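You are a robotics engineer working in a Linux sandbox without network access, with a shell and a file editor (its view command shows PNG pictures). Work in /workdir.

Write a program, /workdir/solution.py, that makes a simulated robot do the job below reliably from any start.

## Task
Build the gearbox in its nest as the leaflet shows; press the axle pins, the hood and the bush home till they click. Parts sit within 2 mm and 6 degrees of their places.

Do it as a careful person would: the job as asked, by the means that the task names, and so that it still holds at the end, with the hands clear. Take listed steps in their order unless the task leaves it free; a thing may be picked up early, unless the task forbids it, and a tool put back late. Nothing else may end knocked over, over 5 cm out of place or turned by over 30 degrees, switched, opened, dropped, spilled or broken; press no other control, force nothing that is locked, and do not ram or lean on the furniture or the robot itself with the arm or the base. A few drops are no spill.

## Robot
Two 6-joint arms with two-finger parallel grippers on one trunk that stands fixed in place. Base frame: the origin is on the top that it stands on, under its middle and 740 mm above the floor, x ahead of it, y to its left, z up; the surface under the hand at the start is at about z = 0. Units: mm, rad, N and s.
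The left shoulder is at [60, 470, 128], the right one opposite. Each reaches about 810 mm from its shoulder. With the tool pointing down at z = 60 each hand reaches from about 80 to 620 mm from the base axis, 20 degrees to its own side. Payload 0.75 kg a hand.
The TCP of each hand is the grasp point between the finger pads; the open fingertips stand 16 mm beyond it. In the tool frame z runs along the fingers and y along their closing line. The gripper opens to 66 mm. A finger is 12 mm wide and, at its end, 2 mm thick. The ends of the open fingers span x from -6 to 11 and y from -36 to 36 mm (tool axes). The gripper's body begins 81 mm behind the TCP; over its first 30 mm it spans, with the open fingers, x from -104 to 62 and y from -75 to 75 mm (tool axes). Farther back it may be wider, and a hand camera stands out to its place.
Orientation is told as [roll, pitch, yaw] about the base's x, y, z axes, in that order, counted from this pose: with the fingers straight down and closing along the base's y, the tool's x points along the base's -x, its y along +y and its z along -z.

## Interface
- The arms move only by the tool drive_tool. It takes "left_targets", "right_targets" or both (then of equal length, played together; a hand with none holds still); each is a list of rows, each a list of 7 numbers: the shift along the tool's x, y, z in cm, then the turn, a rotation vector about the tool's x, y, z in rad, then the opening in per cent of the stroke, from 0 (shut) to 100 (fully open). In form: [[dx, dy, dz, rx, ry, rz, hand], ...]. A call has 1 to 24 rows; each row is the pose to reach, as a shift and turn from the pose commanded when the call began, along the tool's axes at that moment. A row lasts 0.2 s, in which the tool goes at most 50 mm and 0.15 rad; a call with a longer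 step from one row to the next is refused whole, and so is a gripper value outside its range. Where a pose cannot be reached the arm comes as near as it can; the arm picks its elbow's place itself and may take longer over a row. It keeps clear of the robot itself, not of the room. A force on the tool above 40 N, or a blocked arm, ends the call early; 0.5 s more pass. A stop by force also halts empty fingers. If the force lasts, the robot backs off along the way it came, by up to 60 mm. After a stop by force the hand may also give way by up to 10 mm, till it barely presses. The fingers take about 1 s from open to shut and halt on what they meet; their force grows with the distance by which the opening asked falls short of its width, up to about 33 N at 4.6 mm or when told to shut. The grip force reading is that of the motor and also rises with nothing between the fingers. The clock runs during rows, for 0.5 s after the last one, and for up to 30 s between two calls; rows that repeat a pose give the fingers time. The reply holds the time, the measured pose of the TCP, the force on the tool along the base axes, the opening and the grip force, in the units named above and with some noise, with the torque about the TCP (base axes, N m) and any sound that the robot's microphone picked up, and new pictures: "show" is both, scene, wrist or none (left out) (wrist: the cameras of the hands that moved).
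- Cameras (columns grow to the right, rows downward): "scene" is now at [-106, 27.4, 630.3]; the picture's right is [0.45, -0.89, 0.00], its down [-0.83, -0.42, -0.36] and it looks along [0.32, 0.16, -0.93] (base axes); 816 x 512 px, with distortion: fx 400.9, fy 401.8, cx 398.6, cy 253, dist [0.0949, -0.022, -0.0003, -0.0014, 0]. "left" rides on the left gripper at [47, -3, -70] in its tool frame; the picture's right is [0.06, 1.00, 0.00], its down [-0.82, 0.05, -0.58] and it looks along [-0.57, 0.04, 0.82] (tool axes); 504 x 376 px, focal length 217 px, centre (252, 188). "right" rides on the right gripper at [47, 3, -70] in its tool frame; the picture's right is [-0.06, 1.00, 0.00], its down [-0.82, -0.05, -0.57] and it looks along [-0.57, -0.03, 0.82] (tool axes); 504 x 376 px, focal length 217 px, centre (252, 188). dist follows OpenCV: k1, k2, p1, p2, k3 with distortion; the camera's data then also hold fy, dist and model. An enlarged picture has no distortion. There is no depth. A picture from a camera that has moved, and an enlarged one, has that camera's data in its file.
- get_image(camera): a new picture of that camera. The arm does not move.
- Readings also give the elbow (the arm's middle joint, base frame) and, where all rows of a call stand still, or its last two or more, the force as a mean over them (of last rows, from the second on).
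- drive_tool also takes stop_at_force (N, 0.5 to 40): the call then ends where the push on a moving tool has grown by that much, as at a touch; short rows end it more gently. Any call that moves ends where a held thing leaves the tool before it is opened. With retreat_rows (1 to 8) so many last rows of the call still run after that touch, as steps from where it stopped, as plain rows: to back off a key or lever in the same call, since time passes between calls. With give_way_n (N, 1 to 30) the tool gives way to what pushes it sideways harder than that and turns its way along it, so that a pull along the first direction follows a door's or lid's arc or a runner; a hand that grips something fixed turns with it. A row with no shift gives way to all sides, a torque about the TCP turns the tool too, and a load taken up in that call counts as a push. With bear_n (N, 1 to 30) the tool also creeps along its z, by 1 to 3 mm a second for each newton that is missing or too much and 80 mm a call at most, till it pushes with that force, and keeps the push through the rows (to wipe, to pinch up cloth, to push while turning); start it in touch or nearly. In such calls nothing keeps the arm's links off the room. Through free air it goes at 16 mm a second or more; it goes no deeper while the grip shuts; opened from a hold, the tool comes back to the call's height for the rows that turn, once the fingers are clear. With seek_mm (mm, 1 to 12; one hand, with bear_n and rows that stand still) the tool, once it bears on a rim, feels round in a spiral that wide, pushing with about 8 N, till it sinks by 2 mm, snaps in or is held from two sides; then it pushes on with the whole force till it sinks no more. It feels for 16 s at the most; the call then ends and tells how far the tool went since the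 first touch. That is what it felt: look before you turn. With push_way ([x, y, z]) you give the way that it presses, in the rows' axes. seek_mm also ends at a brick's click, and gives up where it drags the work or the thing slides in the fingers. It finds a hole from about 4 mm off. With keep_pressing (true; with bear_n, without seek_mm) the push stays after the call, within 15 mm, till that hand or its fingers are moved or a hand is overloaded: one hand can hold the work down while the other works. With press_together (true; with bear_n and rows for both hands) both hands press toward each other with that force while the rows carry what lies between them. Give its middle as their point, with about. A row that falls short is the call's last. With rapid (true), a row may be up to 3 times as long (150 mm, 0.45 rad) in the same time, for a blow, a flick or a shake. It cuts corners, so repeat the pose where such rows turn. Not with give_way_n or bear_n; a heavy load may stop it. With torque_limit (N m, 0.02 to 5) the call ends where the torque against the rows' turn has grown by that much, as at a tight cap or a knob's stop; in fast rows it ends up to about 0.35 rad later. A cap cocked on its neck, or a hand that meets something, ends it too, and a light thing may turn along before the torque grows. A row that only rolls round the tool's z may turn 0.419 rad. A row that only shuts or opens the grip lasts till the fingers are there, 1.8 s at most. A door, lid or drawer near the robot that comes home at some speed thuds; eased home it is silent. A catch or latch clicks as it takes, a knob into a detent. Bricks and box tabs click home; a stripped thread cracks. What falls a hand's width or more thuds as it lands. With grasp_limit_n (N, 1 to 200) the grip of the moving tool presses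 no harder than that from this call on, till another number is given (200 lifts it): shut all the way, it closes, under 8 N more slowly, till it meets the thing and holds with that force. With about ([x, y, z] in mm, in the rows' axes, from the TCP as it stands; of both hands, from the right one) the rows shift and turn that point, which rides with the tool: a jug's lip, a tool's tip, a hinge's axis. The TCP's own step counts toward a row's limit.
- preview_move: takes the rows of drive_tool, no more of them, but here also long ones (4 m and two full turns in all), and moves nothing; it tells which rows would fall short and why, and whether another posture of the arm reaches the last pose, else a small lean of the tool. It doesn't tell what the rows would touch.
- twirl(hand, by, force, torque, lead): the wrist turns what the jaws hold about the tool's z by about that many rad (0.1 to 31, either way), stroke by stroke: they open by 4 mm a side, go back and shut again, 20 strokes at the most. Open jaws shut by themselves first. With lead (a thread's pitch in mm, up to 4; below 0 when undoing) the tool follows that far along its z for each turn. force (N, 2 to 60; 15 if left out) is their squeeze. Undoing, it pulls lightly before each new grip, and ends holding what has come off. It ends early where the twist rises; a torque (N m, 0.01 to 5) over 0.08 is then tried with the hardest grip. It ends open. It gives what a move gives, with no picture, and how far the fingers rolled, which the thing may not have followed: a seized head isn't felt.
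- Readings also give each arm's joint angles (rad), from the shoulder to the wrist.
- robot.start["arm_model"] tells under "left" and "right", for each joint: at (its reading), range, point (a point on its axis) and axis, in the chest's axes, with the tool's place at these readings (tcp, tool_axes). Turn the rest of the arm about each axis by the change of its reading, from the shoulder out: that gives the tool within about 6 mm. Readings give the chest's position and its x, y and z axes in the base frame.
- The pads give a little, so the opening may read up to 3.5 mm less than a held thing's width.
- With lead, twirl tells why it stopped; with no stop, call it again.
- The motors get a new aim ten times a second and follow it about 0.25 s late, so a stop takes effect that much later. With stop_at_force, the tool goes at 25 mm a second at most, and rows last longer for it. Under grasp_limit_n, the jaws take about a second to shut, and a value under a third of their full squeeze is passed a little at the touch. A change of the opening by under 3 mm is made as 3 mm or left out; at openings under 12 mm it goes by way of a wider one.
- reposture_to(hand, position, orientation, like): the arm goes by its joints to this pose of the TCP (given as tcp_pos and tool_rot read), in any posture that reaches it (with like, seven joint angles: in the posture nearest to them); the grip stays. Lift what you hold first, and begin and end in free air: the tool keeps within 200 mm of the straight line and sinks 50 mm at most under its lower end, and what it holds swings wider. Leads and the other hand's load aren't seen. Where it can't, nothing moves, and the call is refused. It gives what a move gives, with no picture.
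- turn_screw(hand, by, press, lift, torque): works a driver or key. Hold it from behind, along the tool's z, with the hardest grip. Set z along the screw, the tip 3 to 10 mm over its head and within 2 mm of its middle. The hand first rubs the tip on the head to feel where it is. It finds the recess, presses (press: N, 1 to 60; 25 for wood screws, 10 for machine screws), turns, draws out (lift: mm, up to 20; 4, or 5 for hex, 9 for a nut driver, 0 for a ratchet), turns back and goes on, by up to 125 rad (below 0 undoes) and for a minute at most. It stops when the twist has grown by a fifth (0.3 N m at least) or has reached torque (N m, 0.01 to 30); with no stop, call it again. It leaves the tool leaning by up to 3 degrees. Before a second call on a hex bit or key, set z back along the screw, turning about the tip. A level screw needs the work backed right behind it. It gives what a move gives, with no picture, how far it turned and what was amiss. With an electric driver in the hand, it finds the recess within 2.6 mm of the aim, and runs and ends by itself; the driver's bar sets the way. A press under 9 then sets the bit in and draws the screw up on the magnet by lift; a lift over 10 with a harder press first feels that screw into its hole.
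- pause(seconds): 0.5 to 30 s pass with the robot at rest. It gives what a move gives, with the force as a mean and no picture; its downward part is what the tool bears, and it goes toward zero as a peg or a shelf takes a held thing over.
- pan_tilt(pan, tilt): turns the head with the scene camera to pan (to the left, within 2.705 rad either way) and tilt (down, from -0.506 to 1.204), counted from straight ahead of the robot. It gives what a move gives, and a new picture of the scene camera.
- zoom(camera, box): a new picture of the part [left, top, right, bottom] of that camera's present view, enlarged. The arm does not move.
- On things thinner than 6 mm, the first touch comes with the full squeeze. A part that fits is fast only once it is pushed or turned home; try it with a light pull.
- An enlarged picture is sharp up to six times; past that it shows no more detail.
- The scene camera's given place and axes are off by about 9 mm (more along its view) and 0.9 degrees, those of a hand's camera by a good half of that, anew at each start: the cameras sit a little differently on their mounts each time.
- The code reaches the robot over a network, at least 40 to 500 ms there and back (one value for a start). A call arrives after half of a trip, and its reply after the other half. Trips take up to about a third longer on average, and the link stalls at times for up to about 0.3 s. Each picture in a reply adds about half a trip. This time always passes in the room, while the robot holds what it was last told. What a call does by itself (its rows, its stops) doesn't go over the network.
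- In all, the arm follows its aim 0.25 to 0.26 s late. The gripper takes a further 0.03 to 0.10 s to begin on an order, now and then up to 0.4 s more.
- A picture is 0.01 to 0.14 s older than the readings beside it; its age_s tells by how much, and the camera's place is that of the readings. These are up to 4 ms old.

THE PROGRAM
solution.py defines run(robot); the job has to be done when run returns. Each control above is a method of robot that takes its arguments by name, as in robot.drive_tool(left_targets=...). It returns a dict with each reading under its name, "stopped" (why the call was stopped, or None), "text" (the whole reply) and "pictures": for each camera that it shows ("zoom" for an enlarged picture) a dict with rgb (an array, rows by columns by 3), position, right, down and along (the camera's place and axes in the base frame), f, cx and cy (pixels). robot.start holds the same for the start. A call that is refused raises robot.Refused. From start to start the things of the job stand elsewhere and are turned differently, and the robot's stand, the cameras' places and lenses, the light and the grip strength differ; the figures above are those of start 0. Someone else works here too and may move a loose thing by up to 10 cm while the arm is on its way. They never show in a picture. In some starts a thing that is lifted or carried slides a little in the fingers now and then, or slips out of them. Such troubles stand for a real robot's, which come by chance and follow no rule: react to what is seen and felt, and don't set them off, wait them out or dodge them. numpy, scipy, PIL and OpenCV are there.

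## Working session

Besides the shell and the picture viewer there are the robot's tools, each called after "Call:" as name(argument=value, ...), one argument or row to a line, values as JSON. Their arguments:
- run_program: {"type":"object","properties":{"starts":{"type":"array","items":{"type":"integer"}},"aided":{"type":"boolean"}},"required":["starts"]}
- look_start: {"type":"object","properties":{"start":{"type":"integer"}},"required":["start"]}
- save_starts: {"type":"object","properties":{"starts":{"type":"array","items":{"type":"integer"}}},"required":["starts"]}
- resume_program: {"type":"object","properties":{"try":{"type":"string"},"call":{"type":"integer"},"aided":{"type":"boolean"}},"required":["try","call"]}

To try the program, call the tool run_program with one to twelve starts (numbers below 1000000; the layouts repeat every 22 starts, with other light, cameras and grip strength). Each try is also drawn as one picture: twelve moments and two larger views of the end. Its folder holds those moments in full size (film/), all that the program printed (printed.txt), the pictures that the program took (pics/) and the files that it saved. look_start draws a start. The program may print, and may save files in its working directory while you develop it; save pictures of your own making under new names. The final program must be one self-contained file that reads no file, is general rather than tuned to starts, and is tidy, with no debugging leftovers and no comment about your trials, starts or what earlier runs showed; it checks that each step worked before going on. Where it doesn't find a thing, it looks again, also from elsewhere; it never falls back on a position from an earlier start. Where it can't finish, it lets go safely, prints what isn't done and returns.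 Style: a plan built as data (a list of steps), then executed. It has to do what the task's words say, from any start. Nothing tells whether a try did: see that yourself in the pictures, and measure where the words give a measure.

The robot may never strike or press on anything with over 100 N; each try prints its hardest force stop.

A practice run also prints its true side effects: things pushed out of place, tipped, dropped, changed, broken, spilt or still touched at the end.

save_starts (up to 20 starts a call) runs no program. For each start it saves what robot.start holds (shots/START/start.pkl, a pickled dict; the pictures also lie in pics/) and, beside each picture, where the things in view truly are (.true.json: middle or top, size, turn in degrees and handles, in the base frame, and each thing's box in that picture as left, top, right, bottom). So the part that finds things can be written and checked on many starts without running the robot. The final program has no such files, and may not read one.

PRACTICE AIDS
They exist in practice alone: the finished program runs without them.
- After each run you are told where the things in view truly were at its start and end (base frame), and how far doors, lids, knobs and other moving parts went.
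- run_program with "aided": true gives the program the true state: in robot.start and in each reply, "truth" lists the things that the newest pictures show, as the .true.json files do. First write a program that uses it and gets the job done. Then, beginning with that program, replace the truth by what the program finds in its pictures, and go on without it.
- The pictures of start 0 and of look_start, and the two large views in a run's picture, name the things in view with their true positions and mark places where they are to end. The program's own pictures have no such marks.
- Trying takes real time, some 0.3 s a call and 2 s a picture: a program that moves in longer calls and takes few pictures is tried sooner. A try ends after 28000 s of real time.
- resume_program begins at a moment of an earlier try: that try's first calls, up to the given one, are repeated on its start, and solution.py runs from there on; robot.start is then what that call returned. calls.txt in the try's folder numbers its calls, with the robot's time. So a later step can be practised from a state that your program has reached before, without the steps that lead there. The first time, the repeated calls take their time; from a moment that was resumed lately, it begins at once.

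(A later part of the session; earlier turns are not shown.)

```bash
cd /workdir && cat src/i_job.py
```

```text
# ---------------------------------------------------------------- knowing where things are

PANS = [(0.55, -0.55), (1.15, -1.15), (0.0, 1.75, -1.75)]
SURVEY = [(0, 0, 95, 0, 0), (10, 30, 62, 0, 0), (40, 20, 65, 0.9, 0), (0, 0, 75, -1.1, 0), (0, -20, 62, 0.2, -0.4)]
SLOTS = (-35, 0, 35)
SURE, LIKELY = 0.33, 0.22


class Bench:
    """The hands and what is known of the things around them."""

    def __init__(self, robot):
        self.hands = [Hand(robot, "left"), Hand(robot, "right")]
        self.head, self.room, self.parts = Head(robot), Room(), make_parts()
        self.planner = Planner(robot, self.hands, self.room)
        self.nest = self.housing = self.rack = self.bare = None
        self.slots = list(SLOTS)
        self.views = []

    def travel(self, hand, goal):
        """Up, over and down to a pose, with the other hand out of the way."""
        if goal is not hand.home:
            self.park([other for other in self.hands if other is not hand])
        load = hand.burden()
        start, above = cruising(hand.grip, load), cruising(goal, load)
        way = steps(hand.grip, start, 14) + self.room.route(hand, start, above, hand.opening, load) + steps(above, goal, 14)
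        self.views = []
        if not hand.follow(hand.angles_along(way)):
            raise Setback("the %s hand was stopped on its way" % hand.side)

    def park(self, hands=None):
        for hand in self.hands if hands is None else hands:
            if norm(gap(hand.grip, hand.home)[:3]) > 40:
                self.travel(hand, hand.home)

    def search(self, shape, symmetry, rest, name):
        """A thing's pose as the head sees it; the head turns further till it is sure."""
        self.park()
        places, fits = table_places(search_step(shape), rest), []
        for pans in PANS:
            self.views += [self.head.overview(pan) for pan in pans if pan not in [view.pan for view in self.views]]
            fits += [identify(shape, symmetry, view, places) for view in self.views if view.pan in pans]
            note("  search", name, np.array([f.score for f in fits]), best_of(fits).pose[:3, 3], np.degrees(yaw_of(best_of(fits).pose)), np.degrees(tilt_of(best_of(fits).pose)))  #dev
            if best_of(fits).score > SURE:
                break
        if best_of(fits).score < LIKELY:
            raise Setback("the %s is nowhere to be seen" % name)
        return best_of(fits).pose

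    def survey(self):
        """Finds the nest, and by it learns how the joints and the head's camera err."""
        guess = self.nest = levelled(self.search(NEST, 1, 0.0, "nest"))
        guess[2, 3], views = 0.0, self.views[:2]
        seen = [best_of(spot(NEST, [guess], view, 20, spread(20, 20, 10, 0.02, 0.02, 0.1))) for view in views]
        for view, fit in zip(views, seen):
            self.head.align(view, fit.pose, guess)
        self.room.leaflet = find_leaflet(views).pose
        for hand in self.hands:
            hand.sightings = []
            for x, y, z, yaw, pitch in SURVEY:
                grip = downward(guess[:3, 3] + [x, y * hand.sign, z], -hand.sign * (math.pi / 2 + yaw)) @ pose(rot=turn((0, pitch, 0)))
                while self.room.clearance([grip], hand.opening)[0] < 25 and grip[0, 3] < 300:
                    grip[0, 3] += 5
                self.travel(hand, grip)
                self.sight_nest(hand, guess)
            if len(hand.sightings) < 3:
                raise Setback("the %s hand's camera does not find the nest" % hand.side)
        for view, fit in zip(views, seen):
            self.head.align(view, fit.pose, self.nest)
        note("  nest", self.nest[:3, 3], np.degrees(yaw_of(self.nest)), [np.round(h.offsets * 1e3) for h in self.hands])  #dev
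        note("  res", np.abs([gap(h.chain.forward(q + h.offsets)[0] @ s, self.nest) * DEG for h in self.hands for q, s in h.sightings]).max(0))  #dev
        self.room.leaflet = find_leaflet(views).pose
        self.head.covers.append((LEAFLET, self.room.leaflet))
        self.housing, self.bare = raised(self.nest, NEST_FLOOR), bare_places(views)
        self.park()
        self.views = views

    def sight_nest(self, hand, guess):
        views, first = [hand.look()], not hand.sightings
        heights, yaws, reach, tilt = ((-12, 0, 12), np.arange(-2, 3) * 0.04, 35, 0.08) if first else ((0,), (0,), 15, 0.04)
        starts = [self.nest @ flat_pose(0, 0, z, yaw) for z in heights for yaw in yaws]
        prior = spread(20, 20, 8, tilt, tilt, 0.1)
        fit = best_of(spot(NEST, starts, views[0], reach, prior))
        if fit.score > 0.3:
            views.append(hand.look(carry(fit.pose, NEST.middle), 110))
            fit = refine(NEST, fit.pose, views, prior, 1.5)
            hand.sightings.append((views[-1].q, inv(views[-1].grip) @ fit.pose))
            note("  nest", fit.score, fit.count, gap(fit.pose, self.nest) * DEG, "pic", views[-1].n); mark("nest", views, [("nest", fit.pose)])  #dev
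            self.nest = calibrate(self.hands, guess)

    def find(self, part):
        if not part.pin:
            part.pose = self.search(part.shape, part.symmetry, part.rest, part.name)
        elif not self.slots:
            raise Setback("no pin is left in the rack")
        else:
            self.rack = self.search(RACK, 2, 5.0, "rack of pins") if self.rack is None else self.rack
            part.pose = self.rack @ pose((self.slots[0], 0, 0))

    def find_parts(self):
        for part in self.parts.values():
            if part.pose is None and not part.pin:
                self.find(part)

    def clutter(self, part):
        """Points on the known things other than the part."""
        things = [(NEST, self.nest)] + [(other.shape, other.pose) for other in self.parts.values() if other.name != part.name]
        things += [(self.racked(), self.rack)] * (not part.pin)
        return cKDTree(np.vstack([carry(where, shape.cloud()) for shape, where in things if where is not None]))

    def racked(self):
        shape = Shape().add(RACK, np.eye(4))
        for x in self.slots:
            shape.add(PIN, pose((x, 0, 0)))
        return shape.done()

    def assembly(self, nest, but=None):
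        """What is built so far, in the housing's frame."""
        shape = Shape().add(NEST, pose(-NEST_FLOOR * UP)) if nest else Shape()
        for part in self.parts.values():
            if part.seated and part is not but:
                shape.add(part.shape, part.seat)
        return shape.done()

    def sight_assembly(self, views, others=()):
        """The housing's pose as a hand's camera now has it."""
        fit = refine(self.assembly(True), self.housing, views, spread(1, 1, 0.4, 0.004, 0.004, 0.01), 2.5, others)
        if self.parts["housing"].seated and not any(shape.radius > 50 for shape, _ in others):
            others = [*others, (NEST, raised(fit.pose, -NEST_FLOOR))]
            fit = refine(self.assembly(False), fit.pose, views, spread(0.4, 0.4, 0.15, 0.002, 0.002, 0.006), 1, others)
        note("  asm", fit.score, fit.count, gap(fit.pose, self.housing) * DEG)  #dev
        return fit.pose if fit.score > 0.25 else self.housing

    def sight_part(self, hand, part):
        """Finds a loose part, and any close beside it, from above."""
        view = hand.look()
        if part.pin:
            return self.sight_pin(hand, part, view)
        fits = spot_loose(part.shape, part.symmetry, part.pose, view, 20)[:3]
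        views = [view, hand.look(carry(fits[0].pose, part.shape.middle), part.span)] if fits else []
        prior = spread(5, 5, 4, 0.08, 0.08, 0.2)
        fit = best_of(refine_round(part.shape, part.symmetry, fit.pose, views, prior, 2) for fit in fits)
        if fits and tilt_of(fit.pose) < 0.05:
            fit = refine(part.shape, fit.pose, views, spread(5, 5, 4, 0.012, 0.012, 0.2), 1.5, anchor=levelled(fit.pose))
        note("  sight", part.name, np.array([f.score for f in fits]), fit.score, judged(part.shape, fit, view).score, fit.pose[:3, 3], np.degrees(tilt_of(fit.pose)), gap(fit.pose, part.pose) * DEG, "pic", view.n); mark("sight", views, [(part.name, fit.pose)])  #dev
        if judged(part.shape, fit, view).score < LIKELY:
            part.pose = None
            raise Setback("the %s is not where it was" % part.name)
        part.pose = fit.pose
        for other in self.parts.values():
            if other is not part and not other.seated and not other.pin and other.pose is not None:
                if norm(gap(other.pose, part.pose)[:2]) < other.shape.radius + part.shape.radius + 20:
                    fit = best_of(spot_loose(other.shape, other.symmetry, other.pose, view, 12))
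                    other.pose = fit.pose if fit.score > 0.45 and fit.count > 50 else other.pose

    def sight_pin(self, hand, part, view):
        starts = [self.rack @ flat_pose(0, 0, z, yaw) for z in (-5, 0, 5) for yaw in np.arange(-2, 3) * 0.05]
        prior = spread(20, 20, 5, 0.02, 0.02, 0.2)
        fit = best_of(judged(RACK, fit, view) for fit in spot(RACK, [levelled(start) for start in starts], view, 20, prior))
        if fit.score < SURE:
            self.rack = part.pose = None
            raise Setback("the rack of pins is not where it was")
        views = [view, hand.look(carry(fit.pose, (self.slots[0], 0, 10)), 70)]
        self.rack = refine(self.racked(), fit.pose, views, prior, 1.5).pose
        pin = refine(PIN, self.rack @ pose((self.slots[0], 0, 0)), views[1:], spread(0.2, 0.2, 0.3, 0.03, 0.03, 1e-4), 1.5, [(RACK, self.rack)])
        note("  sight rack", fit.score, "pin", pin.score, self.rack[:3, 3], gap(pin.pose, part.pose) * DEG, "pic", view.n); mark("rack", views, [("rack", self.rack), ("pin 1", pin.pose)])  #dev
        part.pose = self.rack @ pose((self.slots[0], 0, 0))
        if pin.score < 0.3:
            self.slots.append(self.slots.pop(0))
            part.pose = None
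            raise Setback("no pin stands in that hole of the rack")

    def sight_again(self, hand, part):
        """Corrects a loose part's pose from close by."""
        shape, where = (self.racked(), self.rack) if part.pin else (part.shape, part.pose)
        views = [hand.look(), hand.look(carry(part.pose, part.shape.middle), 50 if part.pin else part.span)]
        fit = refine(shape, where, views, spread(3, 3, 1.2, 0.015, 0.015, 0.05), 3)
        note("  again", fit.score, gap(fit.pose, where) * DEG, "pic", views[-1].n); mark("again", views, [("rack" if part.pin else part.name, fit.pose)])  #dev
        if fit.score < 0.3:
            raise Setback("the %s has moved" % part.name)
        part.pose = fit.pose @ inv(where) @ part.pose

    def sight_load(self, hand, first=False):
        """Finds how the part sits in the fingers; returns the pictures."""
        part = hand.load
        views = [hand.look(), hand.look(carry(hand.grip @ hand.held, part.shape.middle * [1, 1, 0]), max(45, part.span - 7))]
        grip = views[-1].grip
        roll = 0.1 if part.symmetry > 2 else 0.015 if part.symmetry else 1e-4
        prior, start = in_axes(grip, 1.5, 0.4, 0.8, 0.015, 0.06, roll), grip @ hand.held
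        fit = refine_round(part.shape, part.symmetry * first, start, views, prior)
        lean = min(0.2, 5 / part.shape.radius)
        slid = [grip @ pose(rot=turn((0, pitch, 0))) @ hand.held @ flat_pose(0, 0, 0, yaw) for pitch in np.linspace(-lean, lean, 5) for yaw in phases(part.symmetry, 3)]
        scale = views[-1].f / norm(grip[:3, 3] - views[-1].frame[:3, 3])
        for start in sweep(part.shape, slid, lattice(grip[:3, [0, 2]].T, (7, 7), (0.4, 0.4)), views[-1], max(2, 0.5 * scale)):
            other = refine(part.shape, start, views, prior, 1.5)
            fit = other if other.score > fit.score + 0.06 else fit
        note("  held", fit.score, fit.count, gap(inv(grip) @ fit.pose, hand.held) * DEG, "pic", views[-1].n); mark("held", views, [(part.name, fit.pose)])  #dev
        hand.held = inv(grip) @ fit.pose
        return views

    def sight_seat(self, hand, part):
        """How high over its seat a part stands, or None where it is not on its way into it."""
        seat = self.housing @ part.seat
        offset = (hand.grip @ hand.mount)[:3, 3] - seat[:3, 3]
        back = max(0.0, 0.5 * offset[2] - norm(offset[:2]))
        grip = nudged(hand.grip, np.r_[back * unit(hand.grip[:2, 0]), 0, 0, 0, 0])
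        if part.pin and self.room.clearance([grip], hand.opening)[0] > 8:
            hand.line(grip)
        views = [hand.look(), hand.look(carry(seat, part.shape.middle), part.span)]
        housing = self.sight_assembly(views, [(part.shape, seat)])
        slack = 0.6 if part.long else 0.25
        prior = spread(slack, slack, 2, 0.015, 0.015, 0.1 if part.symmetry > 2 else 0.02)
        others, seat = [(self.assembly(True, part), housing)], housing @ part.seat
        fit = best_of(refine_round(part.shape, part.symmetry, raised(seat, z), views, prior, 1.5, others) for z in np.arange(0, min(part.entry + 2, 8), 1.5))
        miss = gap(fit.pose, seat)
        note("  seat", fit.score, fit.count, miss * DEG, "pic", views[-1].n); mark("seat", views, [(part.name, fit.pose), ("assembly", housing)])  #dev
        if fit.score < (0.5 if part.pin else 0.35) or norm(miss[:2]) > 2:
            return None
        if part.name == "housing":
            self.housing = self.housing @ flat_pose(*np.clip(carry(inv(housing), fit.pose[:3, 3])[:2], -0.5, 0.5), 0, np.clip(miss[5], -0.007, 0.007))
        part.seat = part.seat @ flat_pose(0, 0, 0, miss[5] * (part.symmetry > 2))
        return miss[2] + norm(miss[3:5]) * part.shape.radius * 0.5


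def bare_places(views):
    """Places on the top ahead of the robot, each with its distance from anything that is not the bare top."""
    places = lattice(np.eye(3)[:2], (200, 380), (4, 4)) + [220, 0, 0]
    bare = np.min([view.lookup(cv2.blur(agreement(view, TABLE, 0.8, 0.15), (5, 5)), places) for view in views], 0) > 0.35
    ahead = places[bare & (places[:, 0] > 150) & (places[:, 0] < 340) & (np.abs(places[:, 1]) < 280)][::3]
    return ahead, cKDTree(places[~bare]).query(ahead)[0]


# ---------------------------------------------------------------- handling the parts

FORCES = (6, 11, 16, 21)
PECKS = [(0, 0), (-0.9, 0), (0.9, 0), (0, 0.9), (0, -0.9), (-1.7, 0), (1.7, 0), (0, 0)]


class Job(Bench):
    def take(self, part, seat):
        """Picks a part up so that it can be put at a pose; returns the grasp."""
        self.park()
        grasp = self.plan(part, seat)
        hand = grasp.hand
        hand.jaws = part.opening
        self.travel(hand, cruising(part.pose @ grasp.pick))
        self.sight_part(hand, part)
        grasp = self.plan(part, seat, [hand])
        over = min(part.shape.high[2] - part.hold, 10) + 4
        self.travel(hand, part.pose @ raised(grasp.pick, over))
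        self.sight_again(hand, part)
        hand.settle(part.pose @ raised(grasp.pick, over - 1), (1.5, 2.5, 0.03, 0.03))
        hand.line(part.pose @ raised(grasp.pick, 1), pace=5)
        hand.settle(part.pose @ grasp.pick, (1.0, 0.9, 0.03, 0.03), tries=4)
        miss = gap(inv(part.pose) @ hand.grip, grasp.pick)
        hand.set_jaws(0)
        note("  shut", hand.opening, miss * DEG)  #dev
        if not part.fills(hand.opening):
            hand.set_jaws(part.opening)
            raise Setback("the fingers missed the %s" % part.name)
        closing = grasp.hold[:3, 1]
        hand.held = inv(nudged(grasp.hold, np.r_[miss[:3] - closing * (closing @ miss[:3]), closing * (closing @ miss[3:])]))
        hand.load = part
        if part.pin:
            self.slots.pop(0)
        hand.line(nudged(hand.grip, np.r_[12 * part.pose[:3, 2], 0, 0, 0]), pace=4)
        return grasp

    def plan(self, part, seat, hands=None):
        grasp = self.planner.choose(part, self.clutter(part), seat, hands)
        if grasp is None:
            raise Setback("no hand can take the %s as it lies" % part.name)
        note("  plan", grasp.hand.side, grasp.cost, "pitch", np.degrees(np.arcsin(np.clip(norm(grasp.hold[:2, 2]), 0, 1))), "shift", grasp.hold[:2, 3], "twist", np.degrees([twist(grasp.hand, part.pose @ grasp.pick), twist(grasp.hand, grasp.seat)]))  #dev
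        return grasp

    def release(self, hand):
        part, where = hand.load, hand.grip @ hand.held
        hand.relax()
        hand.load, part.pose = None, where
        hand.set_jaws(min(STROKE, part.width + (8 if part.click or part.long else 4)))
        hand.rise(min(part.shape.high[2] - part.hold, 12) + 4, pace=5)
        hand.rise(22)

    def free_place(self, part):
        """A pose on the bare top from which the part is easily brought to its seat."""
        places, room = self.bare
        room = np.minimum(room, self.clutter(part).query(places)[0])
        cost = np.linalg.norm(places[:, :2] - (220, 0.15 * part.pose[1, 3]), axis=1) + 20 * np.maximum(part.shape.radius + 30 - room, 0)
        return [flat_pose(*places[np.argmin(cost)], yaw_of(self.housing) + side * math.pi / 2) for side in (1, -1)]

    def set_aside(self, part):
        """Puts a part down on the bare top."""
        self.park()
        clutter = self.clutter(part)
        options = [(self.planner.choose(part, clutter, place), place) for place in self.free_place(part)]
        place = min(options, key=lambda option: np.inf if option[0] is None else option[0].cost)[1]
        grasp = self.take(part, place)
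        self.put_down(grasp.hand, grasp.seat @ inv(grasp.hold))

    def put_down(self, hand, place):
        self.travel(hand, raised(place, 14) @ inv(hand.held))
        self.sight_load(hand, True)
        hand.settle(raised(place, 5) @ inv(hand.held), (4, 2.5, 0.03, 0.1))
        hand.sink((hand.grip @ hand.held)[2, 3] + 3)
        self.release(hand)

    def clear_nest(self):
        """Takes away what lies in the nest, or where the hands will work beside it."""
        for part in self.parts.values():
            if part.pose is not None and not part.seated:
                points = np.abs(carry(inv(self.housing) @ part.pose, part.shape.cloud()))
                if ((points[:, 0] < 78) & (points[:, 1] < 44)).any():
                    note("ASIDE", part.name)  #dev
                    self.set_aside(part)

    def fit(self, name):
        """Brings a part to its seat and sees that it is home, and that what it rests on still is."""
        part, hand = self.parts[name], None
        if not part.placed:
            hand = self.bring(part)
        self.confirm(part, hand)
        if part.on is not None:
            self.confirm(self.parts[part.on])

    def bring(self, part):
        """Takes a part from where it lies to its seat; returns the hand that did."""
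        self.park()
        if part.pose is None:
            self.find(part)
        clutter, seat = self.clutter(part), self.housing @ part.seat
        direct, free = (self.planner.choose(part, clutter, goal) for goal in (seat, None))
        if free is not None and not part.pin and (direct is None or direct.cost > free.cost + 15):
            note("ASIDE", part.name, direct and direct.cost, free.cost)  #dev
            self.set_aside(part)
        grasp = self.take(part, seat)
        hand, clicks, pops = grasp.hand, grasp.hand.clicks, grasp.hand.pops
        try:
            self.insert(hand, part, facing(grasp.seat))
            part.clicked = part.click and hand.clicks > clicks
            if part.click:
                self.push(hand, part, self.housing @ part.seat @ inv(hand.held))
            self.release(hand)
        finally:
            if hand.pops > pops:
                loosened = self.parts[part.on or part.name]
                loosened.clicked = loosened.seated = False
        part.placed = True
        return hand

    def confirm(self, part, hand=None):
        """Looks at a part in its seat, and presses it down where it has not clicked or stands proud."""
        for attempt in range(3):
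            if part.seated or part.clicked:
                break
            hand = hand or self.hover(part, 0.0, 30).hand
            height = self.sight_seat(hand, part)
            if height is None:
                part.placed, part.pose, part.fell = False, None, (self.housing @ part.seat)[:3, 3]
                raise Setback("the %s is not in its seat" % part.name)
            if height < (2.0 if not part.click else 0.7 if attempt == 2 else -np.inf):
                break
            if attempt == 2:
                part.placed, part.pose = part.pin, raised(self.housing @ part.seat, height)
                raise Setback("the %s does not go home" % part.name)
            hand = self.press_on(part, max(height, 0.0))
        part.pose, part.seated = self.housing @ part.seat, True

    def insert(self, hand, part, yaw):
        """Lowers the held part into its seat as far as it goes without force."""
        housing = self.housing

        def goal(height, yaw=None):
            if part.symmetry != 1:
                angle = wrap((facing(hand.grip) if yaw is None else yaw) - facing(housing @ part.seat @ inv(hand.held)))
                part.seat = part.seat @ flat_pose(0, 0, 0, angle if part.round else math.pi * round(angle / math.pi))
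            return raised(housing @ part.seat, height) @ inv(hand.held)

        def left():
            return gap(hand.grip @ hand.held, housing @ part.seat)

        def level(height):
            return hand.grip[2, 3] - left()[2] + height

        above = goal(max(part.entry, *part.gates, 0) + 9, yaw)
        above[:2, 3] += unit(above[:2, 3]) * max(0, 9 - self.room.clearance([above], hand.opening, hand.burden())[0])
        self.travel(hand, above)
        self.sight_load(hand, True)
        within = (1.2, 1.8, 0.022, 0.03 if part.round else 0.012)
        for gate in part.gates:
            hand.settle(goal(gate + 3.5), within, hand.held[:3, 3])
            hand.line(goal(part.entry + 4.5), pace=4)
        for number, peck in enumerate(PECKS):
            hand.settle(goal(part.entry), within, hand.held[:3, 3], 4.5)
            if number % 2 == 0 or part.pin:
                views = self.sight_load(hand)
                housing = self.sight_assembly(views, [(part.shape, hand.grip @ hand.held)])
                hand.settle(goal(part.entry), np.multiply(within, (1.3, 1.2, 1.2, 1)), hand.held[:3, 3], 4.5)
            hand.creep_to(level(part.entry + 1.7), 6)
            aside = turn((0, 0, facing(hand.grip)))[:, :2] @ peck
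            hand.steer(nudged(goal(part.entry), np.r_[aside, 0, 0, 0]), 0.4, hand.held[:3, 3])
            note("  hover", left() * DEG, "entry", part.entry, peck)  #dev
            hand.creep_to(level(part.entry - 3), 2.5)
            note("  sunk", left() * DEG, hand.force)  #dev
            if left()[2] < max(part.entry - 1, part.catch):
                hand.creep_to(level(-3), 3, plumb=True)
                note("  down", left() * DEG, hand.force)  #dev
                for radius in (0.8, 1.5):
                    if left()[2] > (part.catch if part.click else 1.2):
                        hand.wiggle(radius)
                        hand.creep_to(level(-3), 1, plumb=True)
                        note("  wiggled", left() * DEG, hand.force)  #dev
                if left()[2] < part.catch:
                    return
            hand.relax()
            hand.sink(left()[2] - part.entry - 4.5)
        raise Setback("the %s does not enter its seat" % part.name)

    def push(self, hand, part, home):
        """Presses harder and harder till the part clicks; home is where the grip will then be."""
        clicks, start = hand.clicks, hand.grip
        for force in FORCES if part.click else FORCES[:1]:
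            if part.clicked or gap(hand.grip, home)[2] < -3 or norm(gap(hand.grip, start)[:2]) > 3.5:
                break
            hand.press(force)
            part.clicked = hand.clicks > clicks
            note("  press", force, gap(hand.grip, home) * DEG, hand.force)  #dev

    def hover(self, part, height, above):
        """Brings fingertips over the top of a part that stands so high over its seat; returns their grasp."""
        top = part.top()
        top.pose = raised(self.housing @ part.seat, height)
        self.park()
        grasp = self.planner.choose(top, self.clutter(part))
        if grasp is None:
            raise Setback("no hand can press on the %s" % part.name)
        grasp.hand.jaws = top.opening
        self.travel(grasp.hand, raised(top.pose @ grasp.pick, above))
        return grasp

    def press_on(self, part, height):
        """Pushes a part home with the fingertips on its top; returns the hand that did."""
        grasp = self.hover(part, height, 12)
        hand, where = grasp.hand, raised(self.housing @ part.seat, height)
        views = [hand.look(), hand.look(carry(where, part.shape.middle), part.span)]
        home = self.sight_assembly(views, [(part.shape, where)]) @ part.seat @ grasp.pick
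        hand.settle(raised(home, height), (1.2, 1.8, 0.04, 0.1), above=6)
        hand.creep_to(home[2, 3] + height + 3, 6)
        hand.steer(raised(home, height), 0.4)
        hand.creep_to(home[2, 3] - 3, 3)
        self.push(hand, part, home)
        hand.relax()
        hand.rise(30)
        return hand

    def recover(self):
        """Leaves the hands empty and above the work."""
        for hand in self.hands:
            if hand.load is not None:
                part = hand.load
                part.pose = hand.grip @ hand.held
                self.put_down(hand, min(self.free_place(part), key=lambda place: abs(twist(hand, place @ inv(hand.held)))))
            if hand.grip[2, 3] < CRUISE - 8:
                hand.rise(CRUISE - hand.grip[2, 3])


# ---------------------------------------------------------------- the plan

PLAN = [
    ("find the nest", Job.survey),
    ("find the parts", Job.find_parts),
    ("clear the nest", Job.clear_nest),
    ("set the housing into the nest", Job.fit, "housing"),
    ("press the first axle pin home", Job.fit, "pin 1"),
    ("press the second axle pin home", Job.fit, "pin 2"),
    ("press the third axle pin home", Job.fit, "pin 3"),
    ("lay the motor into its pocket", Job.fit, "motor"),
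    ("set the driver board on its studs", Job.fit, "driver board"),
    ("put the white gear on its pin", Job.fit, "white gear"),
    ("put the yellow gear on its pin", Job.fit, "yellow gear"),
    ("put the red gear on its pin", Job.fit, "red gear"),
    ("put the output gear on its shaft", Job.fit, "output gear"),
    ("press the hood home", Job.fit, "hood"),
    ("press the bush home", Job.fit, "bush"),
    ("take the hands away", Job.park),
]
ATTEMPTS = 5


def carry_out(job, action, arguments):
    """Tries a step till it has worked; returns whether it has."""
    for _ in range(ATTEMPTS):
        try:
            job.recover()
            action(job, *arguments)
            return True
        except Setback as setback:
            note("SETBACK", setback)  #dev
            print("Setback:", setback)
    return False


def run(robot):
    job = Job(robot)
    for number, (title, action, *arguments) in enumerate(PLAN):
        note("==", title, "call", robot.n, "clock", max(hand.reply["clock"] for hand in job.hands))  #dev
        if not carry_out(job, action, arguments):
            carry_out(job, Job.park, ())
            print("Not done:", "; ".join(step[0] for step in PLAN[number:-1]))
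            return
    print("The gearbox is built.")
```

```bash
cd /workdir && cat src/a_geom.py src/b_fit.py
```

```text
import copy
import math

import cv2
import numpy as np
from scipy.optimize import least_squares
from scipy.spatial import cKDTree
from scipy.spatial.transform import Rotation

# ---------------------------------------------------------------- rigid poses

UP = np.array([0.0, 0.0, 1.0])
TOOL_DOWN = np.diag([-1.0, 1.0, -1.0])


def turn(vector):
    return cv2.Rodrigues(np.asarray(vector, float).reshape(3, 1))[0]


def turn_of(matrix):
    return Rotation.from_matrix(matrix).as_rotvec()


def pose(place=(0, 0, 0), rot=None):
    out = np.eye(4)
    out[:3, 3] = place
    if rot is not None:
        out[:3, :3] = rot
    return out


def flat_pose(x, y, z, yaw=0.0):
    return pose((x, y, z), turn((0, 0, yaw)))


def raised(t, height):
    return pose(t[:3, 3] + height * UP, t[:3, :3])


def inv(t):
    return pose(-t[:3, :3].T @ t[:3, 3], t[:3, :3].T)


def carry(t, points):
    return np.asarray(points, float) @ t[:3, :3].T + t[:3, 3]


def nudged(t, step):
    """The pose shifted by step[:3] and turned about its own origin by step[3:], both in the outer axes."""
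    return pose(t[:3, 3] + step[:3], turn(step[3:]) @ t[:3, :3])


def gap(a, b):
    """The step that nudges b onto a."""
    return np.r_[a[:3, 3] - b[:3, 3], turn_of(a[:3, :3] @ b[:3, :3].T)]


def yaw_of(t):
    return math.atan2(t[1, 0], t[0, 0])


def tilt_of(t):
    return math.acos(min(1.0, max(-1.0, t[2, 2])))


def wrap(angle):
    return (angle + math.pi) % (2 * math.pi) - math.pi


def norm(v):
    return float(np.linalg.norm(v))


def unit(v):
    return v / np.maximum(np.linalg.norm(v, axis=-1, keepdims=True), 1e-12)


def spread(*sigmas):
    """Information matrix of independent errors."""
    return np.diag(1.0 / np.square(np.array(sigmas, float)))


# ---------------------------------------------------------------- shapes


def circle(r, x=0.0, y=0.0, sides=24, phase=0.0):
    a = phase + np.arange(sides) * 2 * math.pi / sides
    return np.c_[x + r * np.cos(a), y + r * np.sin(a)]


def oblong(length, width, r=0.0, x=0.0, y=0.0, steps=4):
    corners = [(1, 1), (-1, 1), (-1, -1), (1, -1)]
    if r == 0:
        return np.array([(x + i * length / 2, y + j * width / 2) for i, j in corners])
    out = []
    for k, (i, j) in enumerate(corners):
        for a in (k + np.linspace(0, 1, steps + 1)) * math.pi / 2:
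            out.append((x + i * (length / 2 - r) + r * math.cos(a), y + j * (width / 2 - r) + r * math.sin(a)))
    return np.array(out)


class Shape:
    """Four-sided faces that hide things, and the edges between them that a picture can show."""

    def __init__(self):
        self.quads, self.colours, self.rows = [], [], []
        self.swatches = self._cloud = None

    def loft(self, levels, colour, place=None, ends=(True, True), mute=(), soft=(), edges=True, crease=0.6):
        """A skin over outlines [(outline, z), ...] that run up the outside, over the top and down any inside.

        Levels in mute give no edge, and those in soft only where they form the silhouette.
        """
        rings = [np.c_[o, np.full(len(o), z)] if z is not None else np.asarray(o, float) for o, z in levels]
        first = int(ends[0])
        if ends[0]:
            rings.insert(0, np.tile(rings[0].mean(0), (len(rings[0]), 1)))
        if ends[1]:
            rings.append(np.tile(rings[-1].mean(0), (len(rings[0]), 1)))
        rings = np.array(rings if place is None else [carry(place, r) for r in rings])
        ahead = np.roll(rings, -1, 1)
        quads = np.stack([rings[:-1], ahead[:-1], ahead[1:], rings[1:]], 2)
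        normals = unit(np.cross(quads[:, :, 2] - quads[:, :, 0], quads[:, :, 3] - quads[:, :, 1]))
        self.quads.append(quads.reshape(-1, 4, 3))
        self.colours += [colour] * (quads.shape[0] * quads.shape[1])
        if not edges:
            return self
        for k in range(first, first + len(levels)):
            if k - first not in mute:
                below, above = normals[max(k - 1, 0)], normals[min(k, len(normals) - 1)]
                self._edges(rings[k], ahead[k], below, above, np.full(len(below), k - first not in soft))
        for k in range(first, first + len(levels) - 1):
            before = np.roll(normals[k], 1, 0)
            self._edges(rings[k], rings[k + 1], before, normals[k], (before * normals[k]).sum(1) < crease)
        return self

    def lathe(self, profile, colour, x=0.0, y=0.0, sides=24, **more):
        return self.loft([(circle(r, x, y, sides), z) for r, z in profile], colour, **more)

    def block(self, xs, ys, zs, colour, **more):
        outline = oblong(xs[1] - xs[0], ys[1] - ys[0], 0, sum(xs) / 2, sum(ys) / 2)
        return self.loft([(outline, zs[0]), (outline, zs[1])], colour, **more)

    def decal(self, outline, z, colour):
        return self.loft([(outline, z + 0.02)], colour, ends=(False, True))

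    def add(self, other, place):
        self.quads.append(carry(place, other.quads))
        self.colours += list(other.colours)
        rot = place[:3, :3].T
        self._edges(carry(place, other.a), carry(place, other.b), other.n1 @ rot, other.n2 @ rot, other.sharp)
        return self

    def _edges(self, a, b, n1, n2, sharp):
        self.rows.append(np.c_[a, b, n1, n2, sharp])

    def done(self):
        self.quads = np.concatenate(self.quads)
        self.colours = np.array(self.colours, float)
        rows = np.concatenate(self.rows) if self.rows else np.zeros((0, 13))
        self.a, self.b, self.n1, self.n2, self.sharp = rows[:, :3], rows[:, 3:6], rows[:, 6:9], rows[:, 9:12], rows[:, 12] > 0
        self.normals = unit(np.cross(self.quads[:, 2] - self.quads[:, 0], self.quads[:, 3] - self.quads[:, 1]))
        corners = self.quads.reshape(-1, 3)
        self.low, self.high = corners.min(0), corners.max(0)
        self.middle = (self.low + self.high) / 2
        self.radius = float(np.linalg.norm(corners - self.middle, axis=1).max())
        return self

    def cloud(self):
        """Points about 2 mm apart on all faces but the undersides."""
        if self._cloud is None:
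            patches = []
            for a, b, c, d in self.quads[self.normals[:, 2] > -0.5]:
                u = np.linspace(0, 1, int(max(norm(b - a), norm(c - d)) / 2) + 2)[:, None, None]
                v = np.linspace(0, 1, int(max(norm(d - a), norm(c - b)) / 2) + 2)[None, :, None]
                patches.append(((a + u * (b - a)) * (1 - v) + (d + u * (c - d)) * v).reshape(-1, 3))
            points = np.concatenate(patches)
            self._cloud = points[np.unique(np.round(points), axis=0, return_index=True)[1]]
        return self._cloud

    def hits(self, eye, points):
        """For rays from eye to points: the share of the way at which the first face is met, and that face."""
        height = ((self.quads[:, 0] - eye) * self.normals).sum(1)
        front = np.flatnonzero(height < -1e-6)
        share, face = np.full(len(points), np.inf), np.full(len(points), -1)
        rays = points - eye
        to_middle = self.middle - eye
        along = unit(rays) @ to_middle
        near = np.flatnonzero(to_middle @ to_middle - along ** 2 < self.radius ** 2)
        if len(front) == 0 or len(near) == 0:
            return share, face
        q = self.quads[front] - eye
        walls = np.cross(np.roll(q, -1, 1), q).astype(np.float32)
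        rays32 = rays[near].astype(np.float32)
        inside = rays32 @ walls[:, 0].T >= 0
        for k in (1, 2, 3):
            inside &= rays32 @ walls[:, k].T >= 0
        i, j = np.nonzero(inside)
        t = height[front[j]] / np.minimum((rays[near[i]] * self.normals[front[j]]).sum(1), -1e-9)
        order = np.argsort(-t)
        share[near[i[order]]] = t[order]
        face[near[i[order]]] = front[j[order]]
        return share, face

    def hides(self, eye, points, slack=0.25):
        share = self.hits(eye, points)[0]
        return share < 1 - slack / np.linalg.norm(points - eye, axis=1)


# ---------------------------------------------------------------- pictures


class View:
    """A pinhole picture; frame is the camera's pose (x right, y down, z along)."""

    def __init__(self, picture):
        self.rgb = np.ascontiguousarray(picture["rgb"])
        self.f, self.cx, self.cy = float(picture["f"]), float(picture["cx"]), float(picture["cy"])
        self.height, self.width = self.rgb.shape[:2]
        axes = np.array([picture["right"], picture["down"], picture["along"]], float).T
        self.read = pose(picture["position"], Rotation.from_matrix(axes).as_matrix())
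        self.frame = self.read
        self.gain = np.ones(3)
        self.covers = []
        self.memo = {}

    def around(self, point, span):
        """The part of the picture that shows span mm round a point."""
        pixel, depth = self.project(point)
        half = span / 2 * self.f / depth
        size = np.array([self.width, self.height])
        low = np.clip(pixel - half, 0, size - 16).astype(int)
        high = np.clip(pixel + half, low + 16, size).astype(int)
        part = copy.copy(self)
        part.rgb, part.memo = np.ascontiguousarray(self.rgb[low[1]:high[1], low[0]:high[0]]), {}
        (part.cx, part.cy), (part.width, part.height) = (self.cx, self.cy) - low, high - low
        return part

    def project(self, points):
        """Pixels (array indices) and depths of points."""
        c = carry(inv(self.frame), points)
        z = np.maximum(c[..., 2], 1e-3)
        return np.stack([self.cx - 0.5 + self.f * c[..., 0] / z, self.cy - 0.5 + self.f * c[..., 1] / z], -1), c[..., 2]

    def rays(self, pixels):
        pixels = np.asarray(pixels, float)
        x, y = (pixels[..., 0] + 0.5 - self.cx) / self.f, (pixels[..., 1] + 0.5 - self.cy) / self.f
        return np.stack([x, y, np.ones_like(x)], -1) @ self.frame[:3, :3].T

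    def on_level(self, pixels, z):
        rays = self.rays(pixels)
        return self.frame[:3, 3] + rays * ((z - self.frame[2, 3]) / rays[..., 2:])

    def inside(self, pixels, margin=2):
        u, v = pixels[..., 0], pixels[..., 1]
        return (u > margin) & (v > margin) & (u < self.width - 1 - margin) & (v < self.height - 1 - margin)

    def sample(self, pixels, blur=0):
        if blur not in self.memo:
            image = self.rgb.astype(np.float32)
            self.memo[blur] = cv2.GaussianBlur(image, (0, 0), blur) if blur else image
        grid = np.asarray(pixels, np.float32).reshape(len(pixels), -1, 2)
        out = cv2.remap(self.memo[blur], grid, None, cv2.INTER_LINEAR, borderMode=cv2.BORDER_REPLICATE)
        return out.reshape(pixels.shape[:-1] + (3,))

    def lookup(self, image, points, beyond=0.0):
        """The values that a map of this picture's size has where the points show."""
        pixels = self.project(points)[0] + 0.5
        u, v = np.clip(pixels[..., 0], 0, self.width - 1).astype(int), np.clip(pixels[..., 1], 0, self.height - 1).astype(int)
        return np.where(self.inside(pixels, 0), image[v, u], beyond)

    def clear(self, points, others=()):
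        """Which points lie in the picture with nothing known in front of them."""
        pixels, depth = self.project(points)
        ok = (depth > 5) & self.inside(pixels)
        for shape, where in list(self.covers) + list(others):
            if ok.any():
                back = inv(where)
                ok[ok] = ~shape.hides(carry(back, self.frame[:3, 3]), carry(back, points[ok]))
        return ok


# ---------------------------------------------------------------- fitting shapes to pictures


def edge_points(shape, where, view, pitch=5.0, others=(), most=500):
    """Points along the shape's edges that the view should show: (edge, share along it)."""
    eye = carry(inv(where), view.frame[:3, 3])
    sight = unit(eye - (shape.a + shape.b) / 2)
    f1, f2 = (sight * shape.n1).sum(1) > 0.02, (sight * shape.n2).sum(1) > 0.02
    edges = np.flatnonzero((f1 ^ f2) | (shape.sharp & f1 & f2))
    (pa, da), (pb, db) = view.project(carry(where, shape.a[edges])), view.project(carry(where, shape.b[edges]))
    size = np.array([view.width, view.height])
    shown = (np.minimum(da, db) > 5) & (np.maximum(pa, pb) > 0).all(1) & (np.minimum(pa, pb) < size).all(1)
    edges, lengths = edges[shown], np.minimum(np.linalg.norm(pa - pb, axis=1)[shown], 3000.0)
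    if len(edges) == 0:
        return edges, np.zeros(0)
    ends = np.cumsum(lengths)
    marks = np.arange(pitch / 2, ends[-1], pitch)
    k = np.searchsorted(ends, marks)
    edge, share = edges[k], 1 - (ends[k] - marks) / lengths[k]
    points = shape.a[edge] + share[:, None] * (shape.b[edge] - shape.a[edge])
    keep = np.flatnonzero(view.inside(view.project(carry(where, points))[0]))
    keep = keep[np.linspace(0, len(keep) - 1, min(len(keep), 2 * most)).astype(int)]
    keep = keep[view.clear(carry(where, points[keep]), [(shape, where)] + list(others))]
    keep = keep[np.linspace(0, len(keep) - 1, min(len(keep), most)).astype(int)]
    return edge[keep], share[keep]


class Probe:
    """Brightness and colour steps found across the expected edges of a shape in one view."""

    def __init__(self, shape, where, view, reach, others=(), pitch=4.0, most=500):
        self.view = view
        self.edge, self.share = edge_points(shape, where, view, pitch, others, most)
        self.count = len(self.edge)
        if self.count == 0:
            return
        run = shape.b[self.edge] - shape.a[self.edge]
        self.points = shape.a[self.edge] + self.share[:, None] * run
        self.pixels = view.project(carry(where, self.points))[0]
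        along = unit(view.project(carry(where, self.points + 0.05 * unit(run)))[0] - self.pixels)
        self.across = np.c_[-along[:, 1], along[:, 0]]
        step = max(1.0, reach / 16)
        offsets = np.arange(-int(reach / step) - 4, int(reach / step) + 5) * step
        side = np.arange(-2, 3) * (1.5 if view.f > 600 else 1.0) * step
        grid = (self.pixels[:, None, None] + offsets[None, :, None, None] * self.across[:, None, None]
                + side[None, None, :, None] * along[:, None, None])
        profile = view.sample(grid, 0 if step < 1.5 else round(step * 0.6, 1)).mean(2)
        slope = (profile[:, 3:-1] - profile[:, 1:-3]) * 0.3 + (profile[:, 4:] - profile[:, :-4]) * 0.1
        slope = np.sqrt(np.square(slope).mean(2))
        level = cv2.blur(profile.mean(2), (5, 1))[:, 2:-2]
        left, mid, right = slope[:, :-2], slope[:, 1:-1], slope[:, 2:]
        floor = 0.5 + 0.012 * level[:, 1:-1] + 1.5 * np.percentile(slope, 25)
        weight = np.where((mid > left) & (mid >= right), 1 / (1 + (floor / np.maximum(mid, 1e-6)) ** 3), 0)
        offset = offsets[3:-3] + step * 0.5 * (left - right) / np.minimum(left - 2 * mid + right, -1e-6)
        best = np.argsort(-weight, 1)[:, :8]
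        self.weight, self.offset = np.take_along_axis(weight, best, 1), np.take_along_axis(offset, best, 1)
        self.offset[self.weight == 0] = 1e3

    def match(self, where, sigma):
        """Weights, misses in pixels and their derivatives by a nudge of the pose."""
        view = self.view
        points = carry(where, self.points)
        pixels, depth = view.project(points)
        miss = self.offset - ((pixels - self.pixels) * self.across).sum(1)[:, None]
        like = self.weight * np.exp(-0.5 * np.square(miss / sigma))
        total = like.sum(1)
        mean = (like * miss).sum(1) / np.maximum(total, 1e-9)
        centred = (pixels + 0.5 - [view.cx, view.cy]) / view.f
        by_point = np.c_[self.across, -(self.across * centred).sum(1)] * (view.f / np.maximum(depth, 5))[:, None]
        by_point = by_point @ view.frame[:3, :3].T
        return total / (total + 0.15), mean, np.c_[by_point, np.cross(points - where[:3, 3], by_point)], like.max(1)


class Fit:
    def __init__(self, where, score=0.0, count=0, info=None):
        self.pose, self.score, self.count = where, score, count
        self.info = np.zeros((6, 6)) if info is None else info


def best_of(fits):
    return max(fits, key=lambda fit: fit.score, default=Fit(np.eye(4)))


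def refine(shape, start, views, prior, reach=3.0, others=(), anchor=None, most=500):
    """The pose near start that best lays the shape's edges on the views; reach is how far off they may be, in mm."""
    where, anchor = start, start if anchor is None else anchor
    scales = [v.f / max(norm(carry(start, shape.middle) - v.frame[:3, 3]), 40.0) for v in views]
    finest = [1.0 if v.f > 600 else 0.7 for v in views]
    width, fit = reach / 2, Fit(start)
    while True:
        last = all(width * s <= 1.3 * f for s, f in zip(scales, finest))
        probes = [Probe(shape, where, v, max(3 * width * s, 4), others, most=most) for v, s in zip(views, scales)]
        if sum(p.count for p in probes) < 8:
            return Fit(where)
        for shrink in (1.0, 1.0, 0.8, 0.8, 0.6, 0.6, 0.5):
            info, push, score = np.zeros((6, 6)), np.zeros(6), 0.0
            for probe, scale, fine in zip(probes, scales, finest):
                if probe.count:
                    sigma = max(width * scale * shrink, fine)
                    weight, miss, jac, best = probe.match(where, sigma)
                    weight = weight / sigma ** 2 / max(2.0, probe.count / 60)
                    info += jac.T @ (jac * weight[:, None])
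                    push += jac.T @ (weight * miss)
                    score += best.sum()
            where = nudged(where, np.linalg.solve(info + prior, push + prior @ gap(anchor, where)))
        count = sum(p.count for p in probes)
        fit = Fit(where, score / count, count, info)
        if last:
            return fit
        width *= 0.42


def edge_maps(view, slack):
    """For eight directions, how near each pixel is to an edge of that direction; with the maps' scale."""
    key = ("edges", round(slack))
    if key not in view.memo:
        scale = min(1.0, 3.0 / max(key[1], 1))
        image = cv2.resize(view.rgb.astype(np.float32), None, fx=max(scale, 0.5), fy=max(scale, 0.5), interpolation=cv2.INTER_AREA)
        image = cv2.GaussianBlur(image, (0, 0), 0.9)
        gx, gy = cv2.Sobel(image, cv2.CV_32F, 1, 0, scale=0.125), cv2.Sobel(image, cv2.CV_32F, 0, 1, scale=0.125)
        xx, yy, xy = (gx * gx).mean(2), (gy * gy).mean(2), (gx * gy).mean(2)
        size, angle = np.sqrt(xx + yy), 0.5 * np.arctan2(2 * xy, xx - yy)
        floor = 0.6 + 0.025 * image.mean(2) + 2 * np.percentile(size, 25)
        strength = size ** 2 / (size ** 2 + floor ** 2)
        wide = max(1, round(key[1] * max(scale, 0.5)))
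        kernel = cv2.getStructuringElement(cv2.MORPH_ELLIPSE, (2 * wide - 1, 2 * wide - 1))
        maps = [cv2.dilate(strength * np.cos(angle - k * math.pi / 8) ** 16, kernel) for k in range(8)]
        maps = np.array([cv2.GaussianBlur(m, (0, 0), 0.6 * wide) for m in maps])
        maps -= 0.5 * maps.mean(0)
        view.memo[key] = (np.pad(maps, ((0, 0), (1, 1), (1, 1))), max(scale, 0.5))
    return view.memo[key]


def sweep(shape, starts, shifts, view, slack, keep=3):
    """The best few of all the poses in starts, each moved by each of the shifts; slack in pixels."""
    maps, scale = edge_maps(view, slack)
    found = []
    for start in starts:
        edge, share = edge_points(shape, start, view, most=160)
        if len(edge) < 8:
            continue
        run = (shape.b[edge] - shape.a[edge]) @ start[:3, :3].T
        points = carry(start, shape.a[edge]) + share[:, None] * run
        along = view.project(points + 0.05 * unit(run))[0] - view.project(points)[0]
        way = np.round(np.arctan2(along[:, 0], -along[:, 1]) * 8 / math.pi).astype(int) % 8
        pixels = (view.project(points[None] + shifts[:, None])[0] + 0.5) * scale + 1
        u = np.clip(pixels[..., 0], 0, maps.shape[2] - 1).astype(int)
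        v = np.clip(pixels[..., 1], 0, maps.shape[1] - 1).astype(int)
        score = maps[way, v, u].mean(1)
        for _ in range(keep):
            k = int(np.argmax(score))
            found.append((float(score[k]), nudged(start, np.r_[shifts[k], 0, 0, 0])))
            score[np.abs(pixels[:, ::20] - pixels[k, ::20]).max((1, 2)) < 2.5 * slack * scale] = -1
    found.sort(key=lambda item: -item[0])
    return [where for _, where in found[:keep]]


def lattice(axes, reaches, steps):
    """Shifts along the given axes, out to each reach in the given steps."""
    ticks = [np.arange(-round(r / s), round(r / s) + 1) * s for r, s in zip(reaches, steps)]
    return np.stack(np.meshgrid(*ticks), -1).reshape(-1, len(ticks)) @ np.asarray(axes, float)


def sight_axes(view, point):
    """Two axes across the line of sight to a point, and one along it."""
    along = unit(point - view.frame[:3, 3])
    right = unit(np.cross(view.frame[:3, 1], along))
    return np.array([right, np.cross(along, right), along])
```

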